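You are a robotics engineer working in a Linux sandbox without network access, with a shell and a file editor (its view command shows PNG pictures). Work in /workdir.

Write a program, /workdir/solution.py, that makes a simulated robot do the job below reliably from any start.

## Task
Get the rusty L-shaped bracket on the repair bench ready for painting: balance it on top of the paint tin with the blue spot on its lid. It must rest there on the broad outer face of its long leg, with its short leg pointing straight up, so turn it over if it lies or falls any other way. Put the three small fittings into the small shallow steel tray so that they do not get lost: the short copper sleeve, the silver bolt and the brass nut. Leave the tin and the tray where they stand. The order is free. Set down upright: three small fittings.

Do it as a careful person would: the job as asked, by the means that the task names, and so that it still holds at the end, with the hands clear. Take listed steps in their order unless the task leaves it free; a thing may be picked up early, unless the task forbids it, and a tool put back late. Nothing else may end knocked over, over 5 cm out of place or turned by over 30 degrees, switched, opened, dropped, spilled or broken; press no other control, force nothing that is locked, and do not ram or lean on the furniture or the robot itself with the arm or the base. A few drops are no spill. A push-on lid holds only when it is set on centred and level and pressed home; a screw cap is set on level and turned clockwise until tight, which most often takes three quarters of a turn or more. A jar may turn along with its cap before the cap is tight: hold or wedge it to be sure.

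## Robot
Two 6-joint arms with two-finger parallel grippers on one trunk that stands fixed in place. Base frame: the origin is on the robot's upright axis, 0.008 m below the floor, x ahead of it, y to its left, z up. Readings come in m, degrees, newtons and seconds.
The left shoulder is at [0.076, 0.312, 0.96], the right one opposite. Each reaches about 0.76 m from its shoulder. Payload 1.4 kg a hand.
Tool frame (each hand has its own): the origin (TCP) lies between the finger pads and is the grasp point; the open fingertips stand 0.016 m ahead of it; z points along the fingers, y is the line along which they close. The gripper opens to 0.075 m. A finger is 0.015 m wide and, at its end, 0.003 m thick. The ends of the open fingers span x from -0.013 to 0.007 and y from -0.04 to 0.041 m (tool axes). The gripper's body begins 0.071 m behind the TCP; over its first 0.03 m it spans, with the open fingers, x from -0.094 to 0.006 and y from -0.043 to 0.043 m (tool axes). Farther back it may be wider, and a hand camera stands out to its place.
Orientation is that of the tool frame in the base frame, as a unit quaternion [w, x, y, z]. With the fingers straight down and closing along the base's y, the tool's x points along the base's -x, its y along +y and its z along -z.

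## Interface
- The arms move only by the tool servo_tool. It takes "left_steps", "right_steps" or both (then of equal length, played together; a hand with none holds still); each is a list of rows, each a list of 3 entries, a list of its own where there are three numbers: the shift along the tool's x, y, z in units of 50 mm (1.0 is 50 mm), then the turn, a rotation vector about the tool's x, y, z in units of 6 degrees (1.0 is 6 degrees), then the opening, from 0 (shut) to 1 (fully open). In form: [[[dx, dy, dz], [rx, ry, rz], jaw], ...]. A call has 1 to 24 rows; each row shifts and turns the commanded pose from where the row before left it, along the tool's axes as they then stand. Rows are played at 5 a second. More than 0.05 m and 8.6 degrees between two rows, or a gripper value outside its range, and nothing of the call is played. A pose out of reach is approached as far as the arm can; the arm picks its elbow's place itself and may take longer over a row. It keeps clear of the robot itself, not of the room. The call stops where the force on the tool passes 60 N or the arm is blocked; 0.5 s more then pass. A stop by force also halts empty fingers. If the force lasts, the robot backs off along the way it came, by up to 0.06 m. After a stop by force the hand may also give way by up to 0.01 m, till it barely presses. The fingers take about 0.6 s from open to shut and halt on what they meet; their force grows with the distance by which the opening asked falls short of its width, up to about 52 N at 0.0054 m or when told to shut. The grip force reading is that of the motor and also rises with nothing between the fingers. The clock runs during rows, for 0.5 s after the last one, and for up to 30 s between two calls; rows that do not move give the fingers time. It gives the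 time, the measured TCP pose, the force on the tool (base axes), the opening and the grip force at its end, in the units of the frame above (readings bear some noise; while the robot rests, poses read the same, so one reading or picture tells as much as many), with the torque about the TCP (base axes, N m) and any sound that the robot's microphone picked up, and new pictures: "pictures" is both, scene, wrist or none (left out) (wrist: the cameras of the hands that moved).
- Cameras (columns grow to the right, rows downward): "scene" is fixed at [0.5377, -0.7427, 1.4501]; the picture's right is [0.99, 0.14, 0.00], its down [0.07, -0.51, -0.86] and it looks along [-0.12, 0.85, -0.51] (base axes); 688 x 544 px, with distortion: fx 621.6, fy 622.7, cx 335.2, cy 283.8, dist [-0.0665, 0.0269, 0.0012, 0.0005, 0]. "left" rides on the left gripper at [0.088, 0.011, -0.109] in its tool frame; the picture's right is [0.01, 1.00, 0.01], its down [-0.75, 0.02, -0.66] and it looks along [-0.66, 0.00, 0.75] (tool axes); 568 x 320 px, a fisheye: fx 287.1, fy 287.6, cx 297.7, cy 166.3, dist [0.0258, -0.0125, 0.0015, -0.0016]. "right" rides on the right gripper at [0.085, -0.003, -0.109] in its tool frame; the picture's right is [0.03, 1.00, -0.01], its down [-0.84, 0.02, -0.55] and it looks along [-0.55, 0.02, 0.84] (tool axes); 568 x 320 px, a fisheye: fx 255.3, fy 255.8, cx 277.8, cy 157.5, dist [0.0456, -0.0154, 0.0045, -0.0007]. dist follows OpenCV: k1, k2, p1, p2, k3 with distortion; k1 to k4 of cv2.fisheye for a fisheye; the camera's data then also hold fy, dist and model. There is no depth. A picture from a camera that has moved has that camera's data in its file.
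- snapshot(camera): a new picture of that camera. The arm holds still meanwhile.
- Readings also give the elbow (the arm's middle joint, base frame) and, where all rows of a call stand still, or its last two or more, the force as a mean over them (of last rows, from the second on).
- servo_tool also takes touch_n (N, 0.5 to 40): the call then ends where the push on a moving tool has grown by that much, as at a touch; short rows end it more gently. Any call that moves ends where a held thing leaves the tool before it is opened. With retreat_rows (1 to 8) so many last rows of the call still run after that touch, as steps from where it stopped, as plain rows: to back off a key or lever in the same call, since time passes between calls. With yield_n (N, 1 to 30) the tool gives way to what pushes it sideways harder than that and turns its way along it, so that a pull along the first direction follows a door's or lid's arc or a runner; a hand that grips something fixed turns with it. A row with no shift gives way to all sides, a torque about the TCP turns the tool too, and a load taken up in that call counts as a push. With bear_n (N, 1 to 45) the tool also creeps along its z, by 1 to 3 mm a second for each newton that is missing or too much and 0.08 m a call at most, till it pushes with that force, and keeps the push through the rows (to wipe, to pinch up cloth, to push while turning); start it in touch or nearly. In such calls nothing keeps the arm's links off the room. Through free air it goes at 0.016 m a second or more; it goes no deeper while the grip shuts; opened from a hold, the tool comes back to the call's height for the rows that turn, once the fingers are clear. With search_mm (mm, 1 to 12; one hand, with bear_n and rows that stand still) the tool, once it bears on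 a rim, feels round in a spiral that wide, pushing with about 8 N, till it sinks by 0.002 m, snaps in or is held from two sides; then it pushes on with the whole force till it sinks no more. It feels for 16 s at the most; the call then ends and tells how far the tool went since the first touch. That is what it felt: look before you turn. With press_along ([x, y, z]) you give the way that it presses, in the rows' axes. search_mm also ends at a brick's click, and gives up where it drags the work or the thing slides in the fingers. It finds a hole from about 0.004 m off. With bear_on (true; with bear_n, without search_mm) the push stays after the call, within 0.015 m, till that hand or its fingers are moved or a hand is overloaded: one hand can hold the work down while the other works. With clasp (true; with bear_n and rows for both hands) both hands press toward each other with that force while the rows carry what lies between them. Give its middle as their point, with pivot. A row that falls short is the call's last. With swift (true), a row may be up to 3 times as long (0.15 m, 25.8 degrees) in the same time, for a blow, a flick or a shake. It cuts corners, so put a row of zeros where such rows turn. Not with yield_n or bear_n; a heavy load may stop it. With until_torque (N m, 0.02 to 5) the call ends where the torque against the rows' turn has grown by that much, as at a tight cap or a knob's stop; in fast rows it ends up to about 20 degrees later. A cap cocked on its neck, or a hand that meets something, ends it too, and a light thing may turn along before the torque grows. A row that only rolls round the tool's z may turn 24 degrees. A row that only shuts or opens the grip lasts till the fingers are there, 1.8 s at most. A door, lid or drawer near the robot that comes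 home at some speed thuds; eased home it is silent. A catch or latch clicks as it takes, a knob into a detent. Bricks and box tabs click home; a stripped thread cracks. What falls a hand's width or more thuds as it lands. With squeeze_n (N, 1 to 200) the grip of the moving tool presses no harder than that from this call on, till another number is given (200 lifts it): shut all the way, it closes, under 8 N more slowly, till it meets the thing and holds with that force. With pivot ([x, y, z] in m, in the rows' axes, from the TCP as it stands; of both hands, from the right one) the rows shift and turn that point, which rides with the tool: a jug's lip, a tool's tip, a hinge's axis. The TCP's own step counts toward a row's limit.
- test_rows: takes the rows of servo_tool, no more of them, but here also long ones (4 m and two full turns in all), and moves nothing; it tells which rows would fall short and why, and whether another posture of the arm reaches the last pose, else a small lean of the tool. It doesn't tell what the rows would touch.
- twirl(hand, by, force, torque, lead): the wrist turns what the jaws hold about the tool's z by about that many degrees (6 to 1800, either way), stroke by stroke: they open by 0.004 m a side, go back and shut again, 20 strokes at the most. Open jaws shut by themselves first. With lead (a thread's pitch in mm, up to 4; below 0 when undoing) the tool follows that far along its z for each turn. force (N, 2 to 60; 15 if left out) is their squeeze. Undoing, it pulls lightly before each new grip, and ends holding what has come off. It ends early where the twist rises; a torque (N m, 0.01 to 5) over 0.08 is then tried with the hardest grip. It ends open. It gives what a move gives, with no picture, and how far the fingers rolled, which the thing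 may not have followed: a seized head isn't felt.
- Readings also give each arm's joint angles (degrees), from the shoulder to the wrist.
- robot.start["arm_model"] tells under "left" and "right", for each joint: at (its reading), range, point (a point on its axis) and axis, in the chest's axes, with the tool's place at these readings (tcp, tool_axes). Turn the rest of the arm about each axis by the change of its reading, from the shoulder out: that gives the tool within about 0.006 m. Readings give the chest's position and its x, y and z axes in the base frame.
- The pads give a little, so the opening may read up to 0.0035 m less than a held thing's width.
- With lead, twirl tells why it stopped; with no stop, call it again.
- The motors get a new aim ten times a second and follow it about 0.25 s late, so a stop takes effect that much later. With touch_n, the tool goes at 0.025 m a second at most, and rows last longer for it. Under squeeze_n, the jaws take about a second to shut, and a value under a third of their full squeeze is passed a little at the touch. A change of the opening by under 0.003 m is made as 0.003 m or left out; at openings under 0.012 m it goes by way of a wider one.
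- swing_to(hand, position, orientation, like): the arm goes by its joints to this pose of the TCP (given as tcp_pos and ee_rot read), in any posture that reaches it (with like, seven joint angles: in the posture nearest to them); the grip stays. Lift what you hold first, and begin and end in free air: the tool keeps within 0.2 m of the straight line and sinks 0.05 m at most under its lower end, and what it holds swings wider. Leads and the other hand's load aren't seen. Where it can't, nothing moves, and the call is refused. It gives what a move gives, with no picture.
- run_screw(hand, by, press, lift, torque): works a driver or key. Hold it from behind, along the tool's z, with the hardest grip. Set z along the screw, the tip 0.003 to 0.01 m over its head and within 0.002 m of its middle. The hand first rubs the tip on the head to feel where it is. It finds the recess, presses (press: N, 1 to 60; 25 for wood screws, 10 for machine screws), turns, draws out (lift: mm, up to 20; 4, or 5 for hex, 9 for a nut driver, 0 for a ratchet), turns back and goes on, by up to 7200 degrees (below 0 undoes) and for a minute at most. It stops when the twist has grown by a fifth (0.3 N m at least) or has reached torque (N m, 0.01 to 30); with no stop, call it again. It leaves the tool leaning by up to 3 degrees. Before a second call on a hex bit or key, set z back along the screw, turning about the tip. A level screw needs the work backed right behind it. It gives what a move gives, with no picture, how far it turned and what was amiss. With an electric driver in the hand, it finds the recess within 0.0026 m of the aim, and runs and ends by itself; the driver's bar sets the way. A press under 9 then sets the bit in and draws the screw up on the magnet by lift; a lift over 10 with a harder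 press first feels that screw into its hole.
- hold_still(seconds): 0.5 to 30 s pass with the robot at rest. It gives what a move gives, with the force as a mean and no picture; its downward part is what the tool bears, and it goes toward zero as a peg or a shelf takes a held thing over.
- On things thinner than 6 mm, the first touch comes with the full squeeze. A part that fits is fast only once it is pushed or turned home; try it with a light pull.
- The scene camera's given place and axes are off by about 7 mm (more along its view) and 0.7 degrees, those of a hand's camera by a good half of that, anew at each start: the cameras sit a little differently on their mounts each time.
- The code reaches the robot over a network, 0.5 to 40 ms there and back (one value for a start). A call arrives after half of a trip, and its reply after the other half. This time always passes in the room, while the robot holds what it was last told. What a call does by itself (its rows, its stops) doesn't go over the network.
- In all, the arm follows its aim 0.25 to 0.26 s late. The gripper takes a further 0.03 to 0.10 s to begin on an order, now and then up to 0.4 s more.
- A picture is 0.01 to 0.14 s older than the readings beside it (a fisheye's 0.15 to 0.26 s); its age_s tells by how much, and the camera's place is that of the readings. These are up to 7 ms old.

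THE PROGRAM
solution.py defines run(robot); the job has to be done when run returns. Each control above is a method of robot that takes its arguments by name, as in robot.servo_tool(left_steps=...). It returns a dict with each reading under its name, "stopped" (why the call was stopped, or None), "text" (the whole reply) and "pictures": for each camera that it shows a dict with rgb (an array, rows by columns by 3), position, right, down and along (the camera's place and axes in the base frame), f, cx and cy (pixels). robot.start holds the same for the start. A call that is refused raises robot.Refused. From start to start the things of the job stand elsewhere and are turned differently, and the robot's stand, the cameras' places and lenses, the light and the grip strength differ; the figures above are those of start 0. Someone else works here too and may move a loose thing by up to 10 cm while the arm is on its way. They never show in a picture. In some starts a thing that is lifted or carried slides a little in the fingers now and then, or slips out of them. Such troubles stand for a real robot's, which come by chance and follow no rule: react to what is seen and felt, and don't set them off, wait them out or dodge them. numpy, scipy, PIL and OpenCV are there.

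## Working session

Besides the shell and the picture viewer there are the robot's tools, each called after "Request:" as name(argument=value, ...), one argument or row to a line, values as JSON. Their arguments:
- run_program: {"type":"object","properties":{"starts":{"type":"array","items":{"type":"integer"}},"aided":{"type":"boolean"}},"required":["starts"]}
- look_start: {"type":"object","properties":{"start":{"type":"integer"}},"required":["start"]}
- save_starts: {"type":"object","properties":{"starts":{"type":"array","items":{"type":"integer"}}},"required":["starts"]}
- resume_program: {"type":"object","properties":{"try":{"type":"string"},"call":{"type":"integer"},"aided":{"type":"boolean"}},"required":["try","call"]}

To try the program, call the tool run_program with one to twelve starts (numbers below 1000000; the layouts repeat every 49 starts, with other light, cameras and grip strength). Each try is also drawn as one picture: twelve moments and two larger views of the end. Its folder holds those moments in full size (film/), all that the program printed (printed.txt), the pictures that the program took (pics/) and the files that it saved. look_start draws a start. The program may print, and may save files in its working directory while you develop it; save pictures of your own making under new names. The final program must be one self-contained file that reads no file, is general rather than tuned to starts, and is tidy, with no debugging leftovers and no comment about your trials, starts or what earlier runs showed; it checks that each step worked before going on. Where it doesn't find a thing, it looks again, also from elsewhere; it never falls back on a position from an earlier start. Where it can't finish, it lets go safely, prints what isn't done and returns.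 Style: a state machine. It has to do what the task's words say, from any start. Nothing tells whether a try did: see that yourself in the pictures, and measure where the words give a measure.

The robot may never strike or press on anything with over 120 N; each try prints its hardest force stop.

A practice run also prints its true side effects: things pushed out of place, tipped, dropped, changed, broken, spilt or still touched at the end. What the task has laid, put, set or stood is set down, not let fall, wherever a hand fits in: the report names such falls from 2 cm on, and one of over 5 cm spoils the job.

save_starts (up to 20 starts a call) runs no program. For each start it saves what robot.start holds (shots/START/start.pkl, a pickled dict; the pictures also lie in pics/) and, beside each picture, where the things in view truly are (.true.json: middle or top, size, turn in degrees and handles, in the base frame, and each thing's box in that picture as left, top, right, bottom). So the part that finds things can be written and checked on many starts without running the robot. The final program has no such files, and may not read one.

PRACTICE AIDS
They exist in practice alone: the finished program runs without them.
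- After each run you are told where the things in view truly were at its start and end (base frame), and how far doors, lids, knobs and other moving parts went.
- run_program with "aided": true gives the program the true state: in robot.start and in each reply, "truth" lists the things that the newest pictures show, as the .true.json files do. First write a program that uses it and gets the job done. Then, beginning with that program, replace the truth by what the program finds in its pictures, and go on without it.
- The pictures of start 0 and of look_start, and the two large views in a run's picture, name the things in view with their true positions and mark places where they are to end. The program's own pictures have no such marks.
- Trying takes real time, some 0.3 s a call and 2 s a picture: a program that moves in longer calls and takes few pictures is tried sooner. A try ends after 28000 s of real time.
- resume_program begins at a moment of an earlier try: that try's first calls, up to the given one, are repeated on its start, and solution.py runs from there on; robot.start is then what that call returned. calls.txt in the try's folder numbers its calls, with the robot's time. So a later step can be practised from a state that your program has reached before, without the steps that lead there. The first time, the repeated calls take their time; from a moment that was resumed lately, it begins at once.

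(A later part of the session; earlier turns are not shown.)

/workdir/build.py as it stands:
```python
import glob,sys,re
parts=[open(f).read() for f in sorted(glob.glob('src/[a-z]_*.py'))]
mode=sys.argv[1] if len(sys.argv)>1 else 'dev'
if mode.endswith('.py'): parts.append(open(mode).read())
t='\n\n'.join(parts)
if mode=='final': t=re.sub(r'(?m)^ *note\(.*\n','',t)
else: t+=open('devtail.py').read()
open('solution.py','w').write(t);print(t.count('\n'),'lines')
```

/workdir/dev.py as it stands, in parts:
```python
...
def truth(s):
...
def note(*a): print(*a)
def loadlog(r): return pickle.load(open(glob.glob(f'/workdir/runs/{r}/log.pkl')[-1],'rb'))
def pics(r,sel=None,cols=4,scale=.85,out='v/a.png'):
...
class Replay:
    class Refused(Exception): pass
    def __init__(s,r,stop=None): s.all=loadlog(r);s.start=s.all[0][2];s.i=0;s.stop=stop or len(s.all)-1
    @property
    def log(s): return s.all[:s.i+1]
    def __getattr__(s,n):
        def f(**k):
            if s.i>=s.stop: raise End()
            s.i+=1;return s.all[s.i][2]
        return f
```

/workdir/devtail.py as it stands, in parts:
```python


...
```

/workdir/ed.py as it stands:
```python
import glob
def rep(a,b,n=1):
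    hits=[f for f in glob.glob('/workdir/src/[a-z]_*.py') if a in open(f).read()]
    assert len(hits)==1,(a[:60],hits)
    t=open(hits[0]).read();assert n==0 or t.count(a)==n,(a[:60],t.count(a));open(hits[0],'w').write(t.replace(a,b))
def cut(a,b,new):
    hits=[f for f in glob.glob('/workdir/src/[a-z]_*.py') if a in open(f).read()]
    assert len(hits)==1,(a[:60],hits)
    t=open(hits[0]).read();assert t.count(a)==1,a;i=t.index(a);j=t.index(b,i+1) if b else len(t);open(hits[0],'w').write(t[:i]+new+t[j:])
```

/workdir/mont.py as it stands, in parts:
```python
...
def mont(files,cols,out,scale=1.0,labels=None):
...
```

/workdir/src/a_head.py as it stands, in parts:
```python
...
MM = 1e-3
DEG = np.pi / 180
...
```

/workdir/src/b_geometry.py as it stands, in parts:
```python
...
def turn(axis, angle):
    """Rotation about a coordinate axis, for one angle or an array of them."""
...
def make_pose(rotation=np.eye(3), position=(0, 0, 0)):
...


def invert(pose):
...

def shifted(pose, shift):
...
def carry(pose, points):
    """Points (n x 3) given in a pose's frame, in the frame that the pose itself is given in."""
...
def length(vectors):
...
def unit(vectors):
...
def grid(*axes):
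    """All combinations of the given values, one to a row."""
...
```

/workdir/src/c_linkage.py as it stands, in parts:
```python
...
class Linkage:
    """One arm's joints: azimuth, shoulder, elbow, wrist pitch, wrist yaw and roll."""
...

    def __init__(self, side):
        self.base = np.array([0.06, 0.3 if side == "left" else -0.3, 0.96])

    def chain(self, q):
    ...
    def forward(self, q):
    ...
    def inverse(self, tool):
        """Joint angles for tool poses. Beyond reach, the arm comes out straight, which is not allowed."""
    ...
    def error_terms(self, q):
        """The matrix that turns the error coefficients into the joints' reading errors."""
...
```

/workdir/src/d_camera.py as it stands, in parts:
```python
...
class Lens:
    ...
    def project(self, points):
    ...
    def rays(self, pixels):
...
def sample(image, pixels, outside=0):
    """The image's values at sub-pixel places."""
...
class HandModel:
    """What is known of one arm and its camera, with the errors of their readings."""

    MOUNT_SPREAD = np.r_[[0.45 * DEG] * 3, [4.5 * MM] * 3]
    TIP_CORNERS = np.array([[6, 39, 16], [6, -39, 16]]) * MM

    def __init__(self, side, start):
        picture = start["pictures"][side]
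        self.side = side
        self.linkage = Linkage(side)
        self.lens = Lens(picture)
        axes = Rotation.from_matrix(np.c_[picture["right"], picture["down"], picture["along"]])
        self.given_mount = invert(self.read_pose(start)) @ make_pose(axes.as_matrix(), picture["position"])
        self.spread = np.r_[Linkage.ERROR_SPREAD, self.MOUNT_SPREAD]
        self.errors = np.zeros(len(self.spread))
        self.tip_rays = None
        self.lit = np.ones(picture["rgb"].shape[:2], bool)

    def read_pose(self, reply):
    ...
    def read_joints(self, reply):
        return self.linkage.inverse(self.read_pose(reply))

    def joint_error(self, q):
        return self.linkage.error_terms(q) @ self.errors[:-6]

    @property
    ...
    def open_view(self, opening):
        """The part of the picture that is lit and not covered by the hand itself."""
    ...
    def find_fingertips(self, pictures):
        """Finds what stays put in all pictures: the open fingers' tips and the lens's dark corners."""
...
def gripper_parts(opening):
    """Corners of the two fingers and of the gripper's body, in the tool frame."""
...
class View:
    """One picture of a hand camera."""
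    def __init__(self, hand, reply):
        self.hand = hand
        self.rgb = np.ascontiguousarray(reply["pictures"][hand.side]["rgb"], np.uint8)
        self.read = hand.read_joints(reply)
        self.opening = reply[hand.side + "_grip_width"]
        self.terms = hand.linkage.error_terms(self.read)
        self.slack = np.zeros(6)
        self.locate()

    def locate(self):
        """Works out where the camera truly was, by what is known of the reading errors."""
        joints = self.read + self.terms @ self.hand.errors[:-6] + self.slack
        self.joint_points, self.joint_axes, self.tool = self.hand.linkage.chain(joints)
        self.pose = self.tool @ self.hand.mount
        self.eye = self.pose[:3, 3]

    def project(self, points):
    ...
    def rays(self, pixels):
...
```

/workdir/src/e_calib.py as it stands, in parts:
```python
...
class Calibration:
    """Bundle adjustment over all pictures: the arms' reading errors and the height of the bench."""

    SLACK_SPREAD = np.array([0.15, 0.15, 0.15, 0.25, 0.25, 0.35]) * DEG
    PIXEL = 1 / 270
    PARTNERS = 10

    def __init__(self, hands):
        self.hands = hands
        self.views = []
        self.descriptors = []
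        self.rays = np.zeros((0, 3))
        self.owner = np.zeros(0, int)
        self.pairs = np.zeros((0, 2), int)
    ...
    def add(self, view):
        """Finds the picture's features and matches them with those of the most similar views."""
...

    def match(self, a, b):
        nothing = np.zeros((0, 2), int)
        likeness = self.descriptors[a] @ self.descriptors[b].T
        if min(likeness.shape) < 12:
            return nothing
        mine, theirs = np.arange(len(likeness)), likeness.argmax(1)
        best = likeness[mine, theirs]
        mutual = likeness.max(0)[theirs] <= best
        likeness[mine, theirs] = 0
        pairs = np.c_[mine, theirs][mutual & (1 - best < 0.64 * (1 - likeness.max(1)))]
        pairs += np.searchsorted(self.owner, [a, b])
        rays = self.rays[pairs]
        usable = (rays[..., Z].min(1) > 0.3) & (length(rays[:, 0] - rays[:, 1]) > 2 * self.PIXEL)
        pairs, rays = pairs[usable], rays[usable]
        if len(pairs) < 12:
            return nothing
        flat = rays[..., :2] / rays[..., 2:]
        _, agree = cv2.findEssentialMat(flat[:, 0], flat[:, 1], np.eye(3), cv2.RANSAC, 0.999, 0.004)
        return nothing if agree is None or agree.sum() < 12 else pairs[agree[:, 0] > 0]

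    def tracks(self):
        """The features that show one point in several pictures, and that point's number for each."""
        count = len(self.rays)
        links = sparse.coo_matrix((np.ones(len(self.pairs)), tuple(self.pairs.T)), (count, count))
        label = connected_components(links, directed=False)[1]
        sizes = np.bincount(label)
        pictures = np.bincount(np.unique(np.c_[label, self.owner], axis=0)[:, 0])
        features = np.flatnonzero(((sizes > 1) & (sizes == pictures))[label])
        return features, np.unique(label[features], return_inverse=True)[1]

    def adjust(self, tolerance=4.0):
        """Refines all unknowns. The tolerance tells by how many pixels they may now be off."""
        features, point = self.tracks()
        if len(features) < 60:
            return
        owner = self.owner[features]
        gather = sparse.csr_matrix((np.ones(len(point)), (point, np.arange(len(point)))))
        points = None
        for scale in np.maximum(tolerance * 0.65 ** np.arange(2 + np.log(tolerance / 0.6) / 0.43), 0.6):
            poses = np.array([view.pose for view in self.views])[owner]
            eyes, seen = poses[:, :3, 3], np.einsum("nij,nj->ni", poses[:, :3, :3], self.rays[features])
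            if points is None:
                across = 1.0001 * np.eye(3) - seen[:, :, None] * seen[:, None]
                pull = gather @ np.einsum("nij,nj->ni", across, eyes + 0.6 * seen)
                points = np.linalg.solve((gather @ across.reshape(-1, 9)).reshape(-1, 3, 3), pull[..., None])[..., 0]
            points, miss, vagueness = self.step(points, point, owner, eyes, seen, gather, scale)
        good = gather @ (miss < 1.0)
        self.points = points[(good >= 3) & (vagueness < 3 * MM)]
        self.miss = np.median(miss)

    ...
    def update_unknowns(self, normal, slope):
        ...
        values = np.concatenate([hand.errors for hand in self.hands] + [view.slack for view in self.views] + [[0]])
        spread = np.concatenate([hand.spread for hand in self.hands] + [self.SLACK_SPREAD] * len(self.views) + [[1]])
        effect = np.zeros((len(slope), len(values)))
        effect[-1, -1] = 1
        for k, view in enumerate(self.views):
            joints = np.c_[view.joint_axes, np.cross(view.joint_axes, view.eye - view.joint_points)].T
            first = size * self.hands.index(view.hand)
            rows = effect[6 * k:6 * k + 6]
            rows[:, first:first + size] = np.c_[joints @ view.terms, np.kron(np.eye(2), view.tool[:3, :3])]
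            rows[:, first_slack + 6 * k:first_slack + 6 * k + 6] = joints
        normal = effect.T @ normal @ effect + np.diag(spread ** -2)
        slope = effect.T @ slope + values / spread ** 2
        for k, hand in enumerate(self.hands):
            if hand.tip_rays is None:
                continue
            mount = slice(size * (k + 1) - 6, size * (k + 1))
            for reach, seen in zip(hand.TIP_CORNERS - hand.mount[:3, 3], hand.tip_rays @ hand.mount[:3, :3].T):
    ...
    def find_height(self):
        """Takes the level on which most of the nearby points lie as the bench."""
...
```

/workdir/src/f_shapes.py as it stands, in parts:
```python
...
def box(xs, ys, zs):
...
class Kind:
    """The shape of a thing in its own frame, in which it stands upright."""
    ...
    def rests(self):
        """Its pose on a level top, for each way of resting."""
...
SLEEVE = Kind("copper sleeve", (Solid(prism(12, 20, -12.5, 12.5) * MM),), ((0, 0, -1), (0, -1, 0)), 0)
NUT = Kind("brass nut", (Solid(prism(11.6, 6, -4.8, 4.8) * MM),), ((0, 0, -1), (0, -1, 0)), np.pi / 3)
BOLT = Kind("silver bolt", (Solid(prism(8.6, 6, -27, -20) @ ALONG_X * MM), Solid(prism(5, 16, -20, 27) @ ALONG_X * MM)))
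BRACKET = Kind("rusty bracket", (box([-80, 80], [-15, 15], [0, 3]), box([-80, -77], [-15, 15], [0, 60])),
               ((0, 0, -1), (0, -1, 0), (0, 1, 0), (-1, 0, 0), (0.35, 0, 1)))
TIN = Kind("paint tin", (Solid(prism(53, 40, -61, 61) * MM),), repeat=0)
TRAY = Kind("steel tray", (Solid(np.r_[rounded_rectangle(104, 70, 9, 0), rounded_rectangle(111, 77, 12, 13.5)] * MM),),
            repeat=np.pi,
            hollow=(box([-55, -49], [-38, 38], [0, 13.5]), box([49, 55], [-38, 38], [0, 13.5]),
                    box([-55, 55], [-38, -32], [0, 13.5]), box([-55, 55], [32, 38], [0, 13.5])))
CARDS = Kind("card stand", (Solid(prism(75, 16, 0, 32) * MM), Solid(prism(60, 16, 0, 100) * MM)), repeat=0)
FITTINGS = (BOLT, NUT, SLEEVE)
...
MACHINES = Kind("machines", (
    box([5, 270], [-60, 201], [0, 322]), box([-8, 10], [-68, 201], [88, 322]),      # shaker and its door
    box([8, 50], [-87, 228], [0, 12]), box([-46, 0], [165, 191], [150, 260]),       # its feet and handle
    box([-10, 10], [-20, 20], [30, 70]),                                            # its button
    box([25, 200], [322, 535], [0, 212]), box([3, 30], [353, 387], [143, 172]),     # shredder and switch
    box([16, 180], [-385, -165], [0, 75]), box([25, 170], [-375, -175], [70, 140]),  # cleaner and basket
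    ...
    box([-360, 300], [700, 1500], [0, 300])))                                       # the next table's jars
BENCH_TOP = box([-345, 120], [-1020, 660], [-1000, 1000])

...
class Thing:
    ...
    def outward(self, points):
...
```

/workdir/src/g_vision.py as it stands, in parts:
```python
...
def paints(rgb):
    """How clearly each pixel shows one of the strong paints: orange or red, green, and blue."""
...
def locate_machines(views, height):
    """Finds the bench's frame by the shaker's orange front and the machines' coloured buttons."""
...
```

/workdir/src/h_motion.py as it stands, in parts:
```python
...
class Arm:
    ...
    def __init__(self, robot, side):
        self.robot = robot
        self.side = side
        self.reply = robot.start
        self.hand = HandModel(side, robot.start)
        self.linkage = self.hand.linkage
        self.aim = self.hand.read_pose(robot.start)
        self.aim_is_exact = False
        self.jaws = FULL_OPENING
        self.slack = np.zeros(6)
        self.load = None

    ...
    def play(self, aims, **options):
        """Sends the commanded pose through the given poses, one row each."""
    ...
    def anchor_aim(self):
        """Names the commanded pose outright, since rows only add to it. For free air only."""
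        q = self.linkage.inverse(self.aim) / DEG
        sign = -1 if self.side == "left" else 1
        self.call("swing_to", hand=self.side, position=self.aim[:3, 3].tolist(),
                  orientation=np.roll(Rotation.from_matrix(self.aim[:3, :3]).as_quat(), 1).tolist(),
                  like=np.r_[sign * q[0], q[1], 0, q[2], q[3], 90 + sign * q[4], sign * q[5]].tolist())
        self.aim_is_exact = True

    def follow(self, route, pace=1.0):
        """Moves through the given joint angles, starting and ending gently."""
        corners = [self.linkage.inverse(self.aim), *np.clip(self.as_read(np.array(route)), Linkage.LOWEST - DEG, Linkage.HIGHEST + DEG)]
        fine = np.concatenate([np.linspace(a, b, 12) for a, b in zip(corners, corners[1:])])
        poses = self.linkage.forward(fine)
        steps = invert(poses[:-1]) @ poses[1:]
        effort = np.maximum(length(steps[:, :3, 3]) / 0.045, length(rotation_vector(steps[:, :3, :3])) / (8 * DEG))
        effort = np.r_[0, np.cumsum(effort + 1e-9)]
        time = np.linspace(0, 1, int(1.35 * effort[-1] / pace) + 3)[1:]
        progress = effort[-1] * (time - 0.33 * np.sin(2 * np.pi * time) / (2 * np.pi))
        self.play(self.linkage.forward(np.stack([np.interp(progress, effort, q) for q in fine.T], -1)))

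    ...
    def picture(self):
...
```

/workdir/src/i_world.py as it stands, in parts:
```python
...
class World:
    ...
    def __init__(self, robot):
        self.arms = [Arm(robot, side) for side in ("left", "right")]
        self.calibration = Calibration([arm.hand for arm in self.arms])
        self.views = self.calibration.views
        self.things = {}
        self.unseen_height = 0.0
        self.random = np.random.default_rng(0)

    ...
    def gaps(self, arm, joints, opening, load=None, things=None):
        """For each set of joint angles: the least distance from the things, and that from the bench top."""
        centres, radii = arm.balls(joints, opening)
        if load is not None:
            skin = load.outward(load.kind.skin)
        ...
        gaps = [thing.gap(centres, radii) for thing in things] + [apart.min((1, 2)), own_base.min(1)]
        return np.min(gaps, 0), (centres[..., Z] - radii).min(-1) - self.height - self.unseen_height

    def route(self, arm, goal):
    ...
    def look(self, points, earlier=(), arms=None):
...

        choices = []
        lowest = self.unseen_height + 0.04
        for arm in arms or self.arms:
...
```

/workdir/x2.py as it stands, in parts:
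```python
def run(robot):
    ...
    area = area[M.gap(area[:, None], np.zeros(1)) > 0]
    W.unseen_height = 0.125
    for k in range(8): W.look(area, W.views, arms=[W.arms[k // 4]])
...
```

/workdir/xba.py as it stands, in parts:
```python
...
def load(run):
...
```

```bash
cd /workdir; python - <<'E'
from ed import *
rep("        self.unseen_height = 0.0\n","")
rep(" - self.unseen_height\n","\n")
rep("lowest = self.unseen_height + 0.04","lowest = 0.165 if UNSEEN in self.things else 0.04")
rep("BENCH_TOP = box(","UNSEEN = Kind(\"things not yet found\", (box([-350, 120], [-1020, 660], [0, 125]),))\nBENCH_TOP = box(")
cut("    def match(self, a, b):","    def adjust(","""    def match(self, a, b):
        likeness = self.descriptors[a] @ self.descriptors[b].T
        if min(likeness.shape) < 2:
            return np.zeros((0, 2), int)
        mine, theirs = np.arange(len(likeness)), likeness.argmax(1)
        best = likeness[mine, theirs]
        mutual = likeness.max(0)[theirs] <= best
        likeness[mine, theirs] = 0
        distinct = 1 - best < 0.64 * (1 - likeness.max(1))
        return np.c_[mine, theirs][mutual & distinct] + np.searchsorted(self.owner, [a, b])

    def sights(self, features):
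        \"\"\"From where and in which direction each feature was seen.\"\"\"
        poses = np.array([view.pose for view in self.views])[self.owner[features]]
        return poses[..., :3, 3], np.einsum("...ij,...j->...i", poses[..., :3, :3], self.rays[features])

    def tracks(self, tolerance):
        \"\"\"The features that show one point in several pictures, and that point's number for each.\"\"\"
        eyes, seen = self.sights(self.pairs)
        between = unit(eyes[:, 1] - eyes[:, 0])
        across = unit(np.cross(between, seen.sum(1)))
        parallax = (seen[:, 0] - seen[:, 1]) / self.PIXEL
        pairs = self.pairs[(np.abs((parallax * across).sum(1)) < tolerance) & ((parallax * between).sum(1) > -tolerance)]
        links = sparse.coo_matrix((np.ones(len(pairs)), tuple(pairs.T)), (len(self.rays),) * 2)
        label = connected_components(links, directed=False)[1]
        features = np.flatnonzero(np.bincount(label)[label] > 1)
        return features, np.unique(label[features], return_inverse=True)[1]

""")
rep("self.tracks()","self.tracks(tolerance)")
rep("""            poses = np.array([view.pose for view in self.views])[owner]
            eyes, seen = poses[:, :3, 3], np.einsum("nij,nj->ni", poses[:, :3, :3], self.rays[features])
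""","""            eyes, seen = self.sights(features)
""")
rep("PARTNERS = 10","PARTNERS = 20")
E
sed -i 's/W.unseen_height = 0.125/W.things[UNSEEN] = Thing(UNSEEN, M.pose)/; s/W.unseen_height = 0$/del W.things[UNSEEN]/' x2.py
cat >> dev.py <<'E'
def truths(L):
    T={}
    for _,_,r in L:
        for t in r.get('truth',[]):
            if 'centre' in t: T.setdefault(t['name'],t)
    return T
def calib(r,n=99,inc=False):
    L=loadlog(r)
    if isinstance(L[0],dict): L=[(0,0,d) for d in L if d['tag'] in('v','start')]
    H=[HandModel(s,L[0][2]) for s in('left','right')];C=Calibration(H)
    V=[(h,d,i) for i,(_,_,d) in enumerate(L) if i for h in H if h.side in d['pictures']][:n]
    for h in H: h.find_fingertips([d['pictures'][h.side]['rgb'] for g,d,_ in V if g is h][:9])
    first=10 if any(g is H[1] for g,_,_ in V[:10]) else len(V)
    for k,(h,d,i) in enumerate(V):
        v=View(h,d);v.call=i;v.truth={t['name']:t for t in d.get('truth',[]) if 'centre' in t};C.add(v)
        if k==first-1: C.adjust(30);C.find_height();C.adjust(6)
        elif k>=first: C.adjust()
    C.adjust(3)
    return C,{**truth(int(r.split('start')[1])),**truths(L)}
def blob(C,p,ch,r=.05):
    O=[]
    for v in C.views:
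        m=(paints(v.rgb)[...,ch]>.5).astype(np.uint8);n,lab,st,mid=cv2.connectedComponentsWithStats(m);op=v.hand.open_view(.075);op[[0,-1]]=0;op[:,[0,-1]]=0
        for k in range(1,n):
            if st[k,4]<12: continue
            d=unit(v.rays(np.argwhere(lab==k)[:,::-1]).mean(0))
            if length(np.cross(d,p-v.eye))<r and op[lab==k].all(): O.append((v.eye,d))
    if len(O)<2: return None
    E,D=map(np.array,zip(*O));P=np.eye(3)-D[:,:,None]*D[:,None];x=np.array(p)
    for s in (.03,.02,.01,.005,.003,.002,.001,.001):
        e=length(np.cross(D,x-E));w=1/(1+(e/s)**2)**2;x=np.linalg.solve((P*w[:,None,None]).sum(0),np.einsum('n,nij,nj->i',w,P,E))
    return x if (e<.002).sum()>=3 else None
E
cat > t1.py <<'E'
from dev import *
for a in sys.argv[1:]: exec(a)
for r in ('005_start0','010_start0','011_start1','011_start14','011_start27','011_start40'):
    C,T=calib(r);tin=T['bedroom paint tin']
    P=[np.r_[tin['centre'][:2],tin['foot_top_z'][1]]]+[np.array(T[k]['centre']) for k in('paint shaker start button','ultrasonic cleaner start button')]
    Q=[blob(C,p,c) for p,c in zip(P,(2,1,1))]
    f,pt=C.tracks(1.5);sd=np.array([v.hand.side=='left' for v in C.views])[C.owner[f]];m=np.bincount(pt,sd)/np.bincount(pt)
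    print(r,len(C.views),'pts',len(C.points),'cross',((m>0)&(m<1)).sum(),'miss %.2f'%C.miss,'dh %.1f'%((C.height-tin['foot_top_z'][0])*1e3),*[None if q is None else ((q-p)*1e3).round(1) for p,q in zip(P,Q)])
    print('   obs',np.bincount(C.owner[f]),(np.std([v.slack for v in C.views],0)/DEG).round(2))
    for h in C.hands: print('  ',(h.errors/np.where(h.spread<0.007,1e-3,DEG)).round(1))
E
python t1.py
```

```text
005_start0 29 pts 530 cross 291 miss 0.33 dh -2.3 [-1.3  1.7 -3. ] [-2.1  1.2 -2.9] [-1.1  0.9 -3.4]
   obs [401 381 356 400 384 359 427 308 294 196 157 457 289 228 244 155 158 121 346 395 391 406 300 275 380 246 227 199 121] [0.11 0.07 0.09 0.1  0.14 0.1 ]
   [ 0.4 -0.3 -0.2  0.8  0.9  2.5  0.8  1.2  0.   0.  -0.1 -0.1  0.4 -0.4 -0.3 -2.9  5.3 12.2]
   [ 0.4 -0.9  0.1 -0.6  1.   3.1  0.9  2.7  0.2 -0.1  0.  -0.2 -0.1  0.  -0.6  0.2  2.  -2.7]
010_start0 27 pts 244 cross 265 miss 0.26 dh -4.5 [ 0.2  3.7 -4.7] [-1.9  3.5 -5.3] [ 1.2  3.2 -5.8]
   obs [142 193 246 295 156 209 168 193 246 192  24 195 130  39  71  54 111 175  71  70  53  67 159  71  76  64 144] [0.13 0.06 0.09 0.16 0.17 0.11]
   [ 0.6 -0.1  0.   0.4  0.9  2.5  1.1  0.5  0.3  0.5  0.1  0.1  0.4 -0.5 -0.3 -2.5  5.5 12.1]
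   [ 0.5 -0.2  0.1 -0.5  0.9  3.   0.8  1.4  0.2  0.  -0.1  0.1 -0.1 -0.  -0.6  0.6  2.2 -2.8]
011_start1 27 pts 253 cross 321 miss 0.25 dh -1.5 [  3.5 -19.4  -2. ] [ 10.9 -31.3  -2.5] [ -7.1 -32.5  -2.4]
   obs [160 255 271 321 213 177 181 275 222 151 178 238 123 102 164 189  98 270  49  72 119  61  45 119 123  36  84] [0.13 0.07 0.11 0.16 0.22 0.15]
   [-4.3 -0.3 -0.5 -3.2 -3.8  3.2  0.8  0.1  0.2  0.2  0.2 -0.2  0.1 -0.   0.2 -2.1  0.6 -1.4]
   [-2.7 -0.6  0.4  2.9  0.6  3.   0.8  3.1 -0.   0.4  0.  -0.1  0.2  0.6 -0.1 -2.8  3.2  4. ]
011_start14 24 pts 257 cross 236 miss 0.27 dh -3.4 [ 2.7 -6.1 -3.3] [ 2.3 -7.8 -4.4] [-0.5 -7.1 -4.3]
   obs [229 228 294 334 215 154 196 175 236 154 187 234 300 110  94 130  37 162 142 157  90 146  89  25] [0.12 0.09 0.11 0.11 0.17 0.13]
   [ 0.2 -0.1 -0.3 -0.9  2.  -1.2  0.5  1.3  0.2  0.1  0.1 -0.1  0.7 -0.   0.  -4.8 -2.   4.5]
   [ 0.1 -0.4  0.9 -0.3  1.1 -2.5  1.4 -2.3  0.6 -0.  -0.2 -0.3 -0.1 -0.  -0.3 -1.2 -0.4  3.5]
011_start27 27 pts 249 cross 329 miss 0.27 dh -4.6 [  2.2 -14.7  -3.6] [  4.9 -22.3  -5.9] [ -4.4 -26.3  -5.7]
   obs [168 222 244 255 116 200 288 218 344 213 164 160 119 119 151 102 341 219  69 102  62 105  85  71 135  55  69] [0.13 0.07 0.09 0.16 0.22 0.1 ]
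   [-1.7  0.3 -0.2 -1.3 -0.2  0.3  1.1 -2.   0.1  0.2  0.4 -0.2 -0.  -0.5 -0.3 -0.   2.8  4.7]
   [-1.4  0.2 -0.   2.6  1.6 -1.9  1.6 -1.1  0.3  0.2 -0.  -0.1  0.4 -0.1 -0.1  5.1 -1.4 -5.7]
011_start40 19 pts 122 cross 278 miss 0.22 dh -6.3 [ -3.2 -23.2  -7.8] [  4.5 -24.4  -7.4] [ -8.4 -24.1  -7.5]
   obs [161 269 217 240 177 190 175 250 250 137  37  52 115 114  42  67 161  46  51] [0.17 0.11 0.07 0.16 0.18 0.13]
   [-1.8 -1.2  0.4 -3.1  0.1  1.9  1.4  3.2  0.6  0.3  0.3 -0.1 -0.5  0.5 -0.2 -0.7  3.7  2.1]
   [-1.1 -0.7  1.4  1.8  1.3  0.9  0.2  3.5  0.1  0.   0.2 -0.1 -0.3 -0.  -0.3 -2.7  3.9  2.8]
```

```bash
cd /workdir; cat > t5.py <<'E'
from dev import *
src=open('src/d_camera.py').read()+open('src/e_calib.py').read()
src=src.replace("self.errors[:-6]","self.errors[:12]").replace("self.hand.errors[:-6]","self.hand.errors[:12]").replace("np.r_[Linkage.ERROR_SPREAD, self","np.r_[Linkage.ERROR_SPREAD, EXTRA, self")
src=src.replace("        self.pose = self.tool @","        self.tool=shifted(self.tool,self.hand.errors[12:15]+self.tool[:3,:3]@self.hand.errors[15:18])\n        self.pose = self.tool @")
src=src.replace("np.c_[joints @ view.terms, ","np.c_[joints @ view.terms, np.eye(3), view.tool[:3,:3], ")
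exec(src)
for r in ('005_start0','011_start1','011_start27','011_start40'):
  for EXTRA in ([.01]*6,[.01]*3+[1e-5]*3,[1e-5]*3+[.01]*3):
    C,T=calib(r);tin=T['bedroom paint tin']
    P=[np.r_[tin['centre'][:2],tin['foot_top_z'][1]]]+[np.array(T[k]['centre']) for k in('paint shaker start button','ultrasonic cleaner start button')]
    Q=[blob(C,p,c) for p,c in zip(P,(2,1,1))]
    S=np.array([v.slack for v in C.views])
    print(r,'miss %.3f'%C.miss,'chi %.0f'%((S/C.SLACK_SPREAD)**2).sum(),'dh %.1f'%((C.height-tin['foot_top_z'][0])*1e3),*[None if q is None else ((q-p)*1e3).round(1) for p,q in zip(P,Q)])
    for h in C.hands: print('  ',(h.errors[:12]/DEG).round(1),(h.errors[12:18]*1e3).round(1))
E
python t5.py
```

```text
005_start0 miss 0.334 chi 50 dh -2.3 [-1.3  1.7 -3. ] [-2.1  1.2 -2.9] [-1.1  0.9 -3.4]
   [ 0.4 -0.3 -0.2  0.8  0.9  2.5  0.   0.1  0.   0.  -0.1 -0.1] [ 6.3 -7.7 -6.  -2.9  5.3 12.2]
   [ 0.4 -0.9  0.1 -0.6  1.   3.1  0.1  0.2  0.2 -0.1  0.  -0.2] [ -0.9   0.6 -10.6   0.2   2.   -2.7]
005_start0 miss 0.334 chi 50 dh -2.3 [-1.3  1.7 -3. ] [-2.1  1.2 -2.9] [-1.1  0.9 -3.4]
   [ 0.4 -0.3 -0.2  0.8  0.9  2.5  0.   0.1  0.   0.  -0.1 -0.1] [ 6.3 -7.7 -6.  -2.9  5.3 12.2]
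   [ 0.4 -0.9  0.1 -0.6  1.   3.1  0.1  0.2  0.2 -0.1  0.  -0.2] [ -0.9   0.6 -10.6   0.2   2.   -2.7]
005_start0 miss 0.334 chi 50 dh -2.3 [-1.3  1.7 -3. ] [-2.1  1.2 -2.9] [-1.1  0.9 -3.4]
   [ 0.4 -0.3 -0.2  0.8  0.9  2.5  0.   0.1  0.   0.  -0.1 -0.1] [ 6.3 -7.7 -6.  -2.9  5.3 12.2]
   [ 0.4 -0.9  0.1 -0.6  1.   3.1  0.1  0.2  0.2 -0.1  0.  -0.2] [ -0.9   0.6 -10.6   0.2   2.   -2.7]
011_start1 miss 0.252 chi 76 dh -1.5 [  3.5 -19.4  -2. ] [ 10.9 -31.3  -2.5] [ -7.1 -32.5  -2.4]
   [-4.3 -0.3 -0.5 -3.2 -3.8  3.2  0.   0.   0.2  0.2  0.2 -0.2] [ 1.7 -0.8  3.5 -2.1  0.6 -1.4]
   [-2.7 -0.6  0.4  2.9  0.6  3.   0.   0.2 -0.   0.4  0.  -0.1] [ 4.   9.9 -2.1 -2.8  3.2  4. ]
011_start1 miss 0.252 chi 76 dh -1.5 [  3.5 -19.4  -2. ] [ 10.9 -31.3  -2.5] [ -7.1 -32.5  -2.4]
   [-4.3 -0.3 -0.5 -3.2 -3.8  3.2  0.   0.   0.2  0.2  0.2 -0.2] [ 1.7 -0.8  3.5 -2.1  0.6 -1.4]
   [-2.7 -0.6  0.4  2.9  0.6  3.   0.   0.2 -0.   0.4  0.  -0.1] [ 4.   9.9 -2.1 -2.8  3.2  4. ]
011_start1 miss 0.252 chi 76 dh -1.5 [  3.5 -19.4  -2. ] [ 10.9 -31.3  -2.5] [ -7.1 -32.5  -2.4]
   [-4.3 -0.3 -0.5 -3.2 -3.8  3.2  0.   0.   0.2  0.2  0.2 -0.2] [ 1.7 -0.8  3.5 -2.1  0.6 -1.4]
   [-2.7 -0.6  0.4  2.9  0.6  3.   0.   0.2 -0.   0.4  0.  -0.1] [ 4.   9.9 -2.1 -2.8  3.2  4. ]
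011_start27 miss 0.266 chi 73 dh -4.6 [  2.2 -14.7  -3.6] [  4.9 -22.3  -5.9] [ -4.4 -26.3  -5.7]
   [-1.7  0.3 -0.2 -1.3 -0.2  0.3  0.1 -0.1  0.1  0.2  0.4 -0.2] [-0.5 -9.3 -5.6 -0.   2.8  4.7]
   [-1.4  0.2 -0.   2.6  1.6 -1.9  0.1 -0.1  0.3  0.2 -0.  -0.1] [ 6.5 -2.5 -1.7  5.1 -1.4 -5.7]
011_start27 miss 0.266 chi 73 dh -4.6 [  2.2 -14.7  -3.6] [  4.9 -22.3  -5.9] [ -4.4 -26.3  -5.7]
   [-1.7  0.3 -0.2 -1.3 -0.2  0.3  0.1 -0.1  0.1  0.2  0.4 -0.2] [-0.5 -9.3 -5.6 -0.   2.8  4.7]
   [-1.4  0.2 -0.   2.6  1.6 -1.9  0.1 -0.1  0.3  0.2 -0.  -0.1] [ 6.5 -2.5 -1.7  5.1 -1.4 -5.7]
011_start27 miss 0.266 chi 73 dh -4.6 [  2.2 -14.7  -3.6] [  4.9 -22.3  -5.9] [ -4.4 -26.3  -5.7]
   [-1.7  0.3 -0.2 -1.3 -0.2  0.3  0.1 -0.1  0.1  0.2  0.4 -0.2] [-0.5 -9.3 -5.6 -0.   2.8  4.7]
   [-1.4  0.2 -0.   2.6  1.6 -1.9  0.1 -0.1  0.3  0.2 -0.  -0.1] [ 6.5 -2.5 -1.7  5.1 -1.4 -5.7]
011_start40 miss 0.220 chi 59 dh -6.3 [ -3.2 -23.2  -7.8] [  4.5 -24.4  -7.4] [ -8.4 -24.1  -7.5]
   [-1.8 -1.2  0.4 -3.1  0.1  1.9  0.1  0.2  0.6  0.3  0.3 -0.1] [-7.9  8.  -3.1 -0.7  3.7  2.1]
   [-1.1 -0.7  1.4  1.8  1.3  0.9  0.   0.2  0.1  0.   0.2 -0.1] [-4.6 -0.6 -6.  -2.7  3.9  2.8]
011_start40 miss 0.220 chi 59 dh -6.3 [ -3.2 -23.2  -7.8] [  4.5 -24.4  -7.4] [ -8.4 -24.1  -7.5]
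   [-1.8 -1.2  0.4 -3.1  0.1  1.9  0.1  0.2  0.6  0.3  0.3 -0.1] [-7.9  8.  -3.1 -0.7  3.7  2.1]
   [-1.1 -0.7  1.4  1.8  1.3  0.9  0.   0.2  0.1  0.   0.2 -0.1] [-4.6 -0.6 -6.  -2.7  3.9  2.8]
011_start40 miss 0.220 chi 59 dh -6.3 [ -3.2 -23.2  -7.8] [  4.5 -24.4  -7.4] [ -8.4 -24.1  -7.5]
   [-1.8 -1.2  0.4 -3.1  0.1  1.9  0.1  0.2  0.6  0.3  0.3 -0.1] [-7.9  8.  -3.1 -0.7  3.7  2.1]
   [-1.1 -0.7  1.4  1.8  1.3  0.9  0.   0.2  0.1  0.   0.2 -0.1] [-4.6 -0.6 -6.  -2.7  3.9  2.8]
```

```bash
cd /workdir; sed -i 's/^exec(src)/import dev;exec(src,dev.__dict__)/; s/^    C,T=calib(r);tin/    dev.EXTRA=EXTRA;C,T=calib(r);tin/' t5.py; sed -i "s/,'011_start40')/)/" t5.py; python t5.py
```

```text
Traceback (most recent call last):
  File "/workdir/t5.py", line 9, in <module>
    dev.EXTRA=EXTRA;C,T=calib(r);tin=T['bedroom paint tin']
                        ~~~~~^^^
  File "/workdir/dev.py", line 48, in calib
    if k==first-1: C.adjust(30);C.find_height();C.adjust(6)
                   ~~~~~~~~^^^^
  File "<string>", line 214, in adjust
  File "<string>", line 244, in step
  File "<string>", line 260, in update_unknowns
ValueError: all the input array dimensions except for the concatenation axis must match exactly, but along dimension 0, the array at index 0 has size 6 and the array at index 1 has size 3
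```

```bash
cd /workdir; sed -i 's/view.terms, np.eye(3), view.tool\[:3,:3\], /view.terms, np.r_[np.zeros((3,6)),np.c_[np.eye(3), view.tool[:3,:3]]], /' t5.py; python t5.py
```

```text
005_start0 miss 0.334 chi 41 dh -0.5 [-2.9  0.7 -1.5] [-2.9 -1.5 -1.2] [-3.  -0.5 -1.5]
   [ 0.3 -0.1 -0.1  0.8  1.   2.5  0.  -0.   0.3  0.   0.  -0.1] [ 2.3 -1.6 -3.7  0.5  0.5 -3.2]
   [ 0.1 -0.5  0.9 -1.2  1.1  3.   0.   0.1  0.1 -0.1 -0.  -0.1] [-3.1  1.2  4.   0.1  0.3 -1.4]
005_start0 miss 0.332 chi 43 dh -3.4 [-1.5  0.  -4.2] [-1.1 -1.3 -4. ] [-1.4 -1.2 -4.4]
   [ 0.3 -0.3 -0.5  0.8  1.   2.7  0.   0.1  0.1  0.   0.  -0.1] [ 2.3 -0.9 -3.3 -0.   0.  -0. ]
   [ 0.1 -0.6  1.  -1.4  1.   3.   0.   0.1  0.  -0.1 -0.  -0.1] [-3.2  0.4  3.6  0.   0.  -0. ]
005_start0 miss 0.335 chi 45 dh -0.3 [-2.3  2.  -1.1] [-3.2  1.2 -0.9] [-2.2  1.2 -1.4]
   [ 0.4 -0.2 -0.1  0.7  0.9  2.4  0.   0.   0.1  0.  -0.  -0.1] [ 0.  -0.  -0.   0.8  0.6 -1.8]
   [ 0.4 -0.7  0.6 -0.5  1.1  3.1  0.   0.   0.2 -0.1  0.  -0.1] [-0.   0.   0.   0.1  0.3 -3.3]
011_start1 miss 0.252 chi 66 dh 2.8 [-0.3 -3.5  1.8] [ 0.6 -5.8  1.7] [-3.5 -5.4  1.8]
   [-1.9 -0.3 -0.6 -3.2 -3.8  3.1  0.   0.1  0.2  0.3  0.2 -0.2] [-13.3  -3.5   2.3   0.7   0.5  -2. ]
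   [-0.5 -0.4  0.3  3.3  0.6  2.9  0.   0.1  0.   0.3  0.1 -0.2] [12.9  1.3 -2.6 -0.3  0.3 -4.9]
011_start1 miss 0.250 chi 76 dh -0.9 [ 0.8 -2.9 -1.7] [ 1.9 -4.6 -2. ] [-1.7 -4.9 -1.9]
   [-1.8 -0.4 -0.6 -3.2 -3.8  3.1  0.   0.1  0.1  0.3  0.2 -0.2] [-13.5  -2.7   0.2   0.    0.   -0. ]
   [-0.5 -0.7  0.3  2.9  0.4  2.8  0.   0.2  0.1  0.3  0.  -0.2] [13.1  0.5 -0.4 -0.   0.  -0. ]
011_start1 miss 0.253 chi 71 dh -1.0 [  3.3 -19.3  -1.6] [ 10.7 -31.2  -2. ] [ -7.3 -32.4  -1.9]
   [-4.3 -0.2 -0.6 -3.2 -3.8  3.1  0.   0.   0.2  0.2  0.2 -0.2] [-0.  -0.   0.   1.1  0.4 -1.5]
   [-2.6 -0.6  0.9  2.7  0.7  3.1  0.1  0.1 -0.2  0.3  0.  -0.2] [ 0.   0.  -0.   0.9  0.1 -3.2]
011_start27 miss 0.263 chi 66 dh -1.4 [ 0.2 -5.7 -1. ] [ 1.  -8.3 -2.8] [ -2.  -10.   -2.7]
   [-0.5  0.2 -0.2 -1.5 -0.1  0.3  0.  -0.1  0.2  0.3  0.3 -0.2] [-6.7 -1.2  1.7 -0.1  0.4 -0.5]
   [-0.3  0.2 -0.2  2.7  1.6 -2.   0.1 -0.1  0.3  0.3 -0.2 -0.2] [ 6.3  2.7 -2.   0.8  0.7 -4.2]
011_start27 miss 0.264 chi 68 dh -3.0 [ 1.7 -5.5 -2.3] [ 3.3 -7.7 -4.3] [  0.6 -10.3  -4.1]
   [-0.4  0.2 -0.2 -1.3 -0.1  0.4  0.1 -0.1  0.1  0.3  0.4 -0.2] [-6.3 -0.5  0.9  0.   0.   0. ]
   [-0.3  0.4 -0.7  2.8  1.6 -1.9  0.1 -0.   0.4  0.2 -0.  -0.1] [ 5.9  2.  -1.2  0.   0.  -0. ]
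011_start27 miss 0.265 chi 69 dh -4.8 [  1.8 -15.2  -3.8] [  4.4 -23.2  -6.2] [ -5.3 -27.2  -6.1]
   [-1.8  0.3 -0.3 -1.3 -0.1  0.2  0.1 -0.1  0.2  0.3  0.3 -0.2] [-0.  -0.   0.   0.4  0.5 -0.1]
   [-1.5  0.1  0.3  2.4  1.6 -2.   0.1 -0.1  0.2  0.2 -0.1 -0.2] [ 0.   0.  -0.   1.6  0.4 -2.3]
```

```bash
cd /workdir; python - <<'E'
from ed import *
rep("""    def __init__(self, side):
        self.base = np.array([0.06, 0.3 if side == "left" else -0.3, 0.96])
""","""    def __init__(self, base):
        self.base = np.array(base)
""")
rep("""        self.linkage = Linkage(side)
        self.lens""","""        self.nominal = Linkage([0.06, 0.3 if side == "left" else -0.3, start["chest position"][Z]])
        self.lens""")
rep("np.r_[Linkage.ERROR_SPREAD, self.MOUNT_SPREAD]","np.r_[Linkage.ERROR_SPREAD, self.BASE_SPREAD, self.MOUNT_SPREAD]")
rep("    MOUNT_SPREAD =","    BASE_SPREAD = np.array([10, 10, 6]) * MM\n    MOUNT_SPREAD =")
rep("return self.linkage.inverse(self.read_pose(reply))","return self.nominal.inverse(self.read_pose(reply))")
rep("""        return self.linkage.error_terms(q) @ self.errors[:-6]
""","""        return self.nominal.error_terms(q) @ self.errors[:-9]

    @property
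    def linkage(self):
        return Linkage(self.nominal.base + self.errors[-9:-6])
""")
rep("hand.linkage.error_terms(self.read)","hand.nominal.error_terms(self.read)")
rep("self.hand.errors[:-6]","self.hand.errors[:-9]")
rep("        self.linkage = self.hand.linkage\n","")
rep("""    @property
    def joints(self):""","""    @property
    def linkage(self):
        return self.hand.linkage

    @property
    def joints(self):""")
rep("q = self.linkage.inverse(self.aim) / DEG","q = self.hand.nominal.inverse(self.aim) / DEG")
rep("corners = [self.linkage.inverse(self.aim)","nominal = self.hand.nominal\n        corners = [nominal.inverse(self.aim)")
rep("poses = self.linkage.forward(fine)","poses = nominal.forward(fine)")
rep("self.play(self.linkage.forward(np","self.play(nominal.forward(np")
E
cat > t5.py <<'E'
from dev import *
A=[]
for s in range(60):
    d=pickle.load(open(f'shots/{s}/start.pkl','rb'))
    for side in('left','right'):
        h=HandModel(side,d);h.find_fingertips([d['pictures'][side]['rgb']]);r=h.tip_rays@h.given_mount[:3,:3].T;e=h.given_mount[:3,3]
        P=e+r*(0.016-e[2])/r[:,2:];A.append([P[:,0].mean(),P[:,1].mean(),(P[0,1]-P[1,1])/2,P[0,0]-P[1,0]])
A=np.array(A)*1e3;A=A[(abs(A[:,3])<3)&(abs(A[:,2]-39)<6)];print(len(A),A.mean(0),np.median(A,0),A.std(0))
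for r in ('005_start0','010_start0','011_start1','011_start14','011_start27','011_start40'):
    C,T=calib(r);L=loadlog(r);d=L[0] if isinstance(L[0],dict) else L[0][2];tin=T['bedroom paint tin'];p=np.r_[tin['centre'][:2],tin['foot_top_z'][1]]
    print(r,(blob(C,p,2)-p)*1e3,[((h.linkage.forward(h.read_joints(d)+h.joint_error(h.read_joints(d)))-h.read_pose(d))[:3,3]*1e3).round(1) for h in C.hands])
E
python t5.py
```

```text
59 [ 6.467 -1.494 39.523  0.027] [ 5.972 -0.91  39.669  0.05 ] [4.83  3.885 1.372 0.696]Traceback (most recent call last):
  File "/workdir/t5.py", line 10, in <module>
    C,T=calib(r);L=loadlog(r);d=L[0] if isinstance(L[0],dict) else L[0][2];tin=T['bedroom paint tin'];p=np.r_[tin['centre'][:2],tin['foot_top_z'][1]]
        ~~~~~^^^
  File "/workdir/dev.py", line 48, in calib
    if k==first-1: C.adjust(30);C.find_height();C.adjust(6)
                   ~~~~~~~~^^^^
  File "/workdir/src/e_calib.py", line 83, in adjust
    points, miss, vagueness = self.step(points, point, owner, eyes, seen, gather, scale)
                              ~~~~~~~~~^^^^^^^^^^^^^^^^^^^^^^^^^^^^^^^^^^^^^^^^^^^^^^^^^
  File "/workdir/src/e_calib.py", line 113, in step
    moves = self.update_unknowns(normal, slope)
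  File "/workdir/src/e_calib.py", line 129, in update_unknowns
    rows[:, first:first + size] = np.c_[joints @ view.terms, np.kron(np.eye(2), view.tool[:3, :3])]
    ~~~~^^^^^^^^^^^^^^^^^^^^^^^
ValueError: could not broadcast input array from shape (6,18) into shape (6,21)
```

```bash
cd /workdir; python - <<'E'
from ed import *
rep("[[6, 39, 16], [6, -39, 16]]","[[6.3, 39.6, 16], [6.3, -39.6, 16]]")
rep("np.c_[joints @ view.terms, np.kron","np.c_[joints @ view.terms, np.eye(6)[:, 3:], np.kron")
E
sed -i 's/range(60)/range(4)/' t5.py; python t5.py | tail -6
```

```text
005_start0 [-2.027 -0.037 -3.661] [array([ 0.7, -2. , -2.7]), array([-6. ,  0.1, -1.5])]
010_start0 [-0.845  0.861 -4.923] [array([ 0.8, -1.3, -2.5]), array([-3.6,  1. , -3. ])]
011_start1 [ 1.073 -3.056 -1.641] [array([3.3, 2.5, 0. ]), array([-5.4, -0.7, -0.5])]
011_start14 [ 1.836 -6.965 -2.145] [array([ 3.7, -6.8, -0.5]), array([-0.8, -4.7, -0.8])]
011_start27 [ 1.348 -5.595 -2.464] [array([ 2.1, -1.9, -1. ]), array([-3.2, -5.4,  0.7])]
011_start40 [ -3.511 -10.443  -6.463] [array([ 0.8, -4.8, -3. ]), array([-12.2,  -2.2,  -3.3])]
```

```bash
cd /workdir; cat > t5.py <<'E'
from dev import *
L=loadlog('005_start0')
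for r,n in (('005_start0',99),('006_start0',99),('010_start0',10),('010_start0',18),('010_start0',99)):
    C,T=calib(r,n);h=C.hands[0];o=[]
    for d in L:
        if d['tag']=='zero':
            q=h.read_joints(d);P=h.linkage.forward(q+h.joint_error(q))
            o+=[(carry(P,np.concatenate(gripper_parts(d['left_grip_width'])))[:,2].min()-C.height)*1e3,((P@h.mount)[2,3]-C.height)*1e3]
    print(r,n,np.round(o,1))
E
python t5.py; python build.py x2.py
```

```text
005_start0 99 [-1.7 58.6 40.3  6.3]
006_start0 99 [-2.5 57.9 40.   5.8]
010_start0 10 [ 1.3 61.4 44.1 10.3]
010_start0 18 [-1.1 59.4 41.5  7.6]
010_start0 99 [-1.2 59.1 39.9  6.4]
954 lines
```

```bash
cd /workdir
cat >> dev.py <<'E'
NAMES={BOLT:'large bolt',NUT:'large brass nut',SLEEVE:'large coupling',TRAY:'drip tray',BRACKET:'rusty bracket',TIN:'bedroom paint tin',CARDS:'card stand'}
def cached(r):
    f=f'/workdir/v/c_{r}.pkl'
    if not os.path.exists(f):
        C,T=calib(r);M=locate_machines(C.views[:18],C.height)
        pickle.dump((C.views,C.height,M.pose,T),open(f,'wb'))
    V,h,Mp,T=pickle.load(open(f,'rb'));M=Thing(MACHINES,Mp)
    a,b=(np.array(T[k]['centre']) for k in('paint shaker start button','wire wheel'))
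    G=Mp@invert(make_pose(turn(Z,np.arctan2(*(b-a)[1::-1])-np.arctan2(-.685,-.104)),a-[0,0,.05]))
    th={k:Thing(k,G@make_pose(turn(Z,T[n]['yaw']*DEG),T[n]['centre'][:2]+[a[2]-.05])@k.rests[0]) for k,n in NAMES.items()}
    return V,h,M,th,T
SETS=['010_start0']+[f'011_start{s}' for s in(1,3,6,8,14,19,27,40)]
def crop(v,img,p,half,px=110):
    c=v.project(p);s=px/(2*half*270/length(p-v.eye));A=np.array([[-s,0,px/2+s*c[0]],[0,-s,px/2+s*c[1]]])
    return cv2.warpAffine(img,A,(px,px),flags=cv2.INTER_CUBIC),A
def bestviews(V,t,n):
    P=t.outward(t.kind.corners);return sorted([v for v in V if sample(v.hand.open_view(v.opening),v.project(P)).mean()>.9],key=lambda v:length(v.eye-t.position))[:n]
E
cat > t5.py <<'E'
from dev import *
ims=[]
for r in SETS:
    V,h,M,th,T=cached(r)
    for k in FITTINGS:
        for v in bestviews(V,th[k],2):
            g=M.outward(grid(np.arange(-.33,0,.01),np.arange(-.66,.6,.01),[0]));uv=v.project(g);ok=sample(v.hand.open_view(.075),uv)>0
            w=np.median(sample(v.rgb,uv[ok]),0);x=v.rgb/w;m=x.mean(2);a=(x[...,0]-x[...,1])/(m+.1);b=(x[...,1]-x[...,2])/(m+.1)
            for im in (np.clip(v.rgb[...,::-1]*1.5,0,255),*[np.clip(128+np.dstack([f]*3)*300,0,255) for f in(a,b)]): ims.append(crop(v,im.astype(np.uint8),th[k].position,k.radius*1.5,100)[0])
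mont(ims,18,'v/a.png')
E
time python t5.py
```

```text
real	0m27.879s
user	0m29.744s
sys	0m1.648s
```

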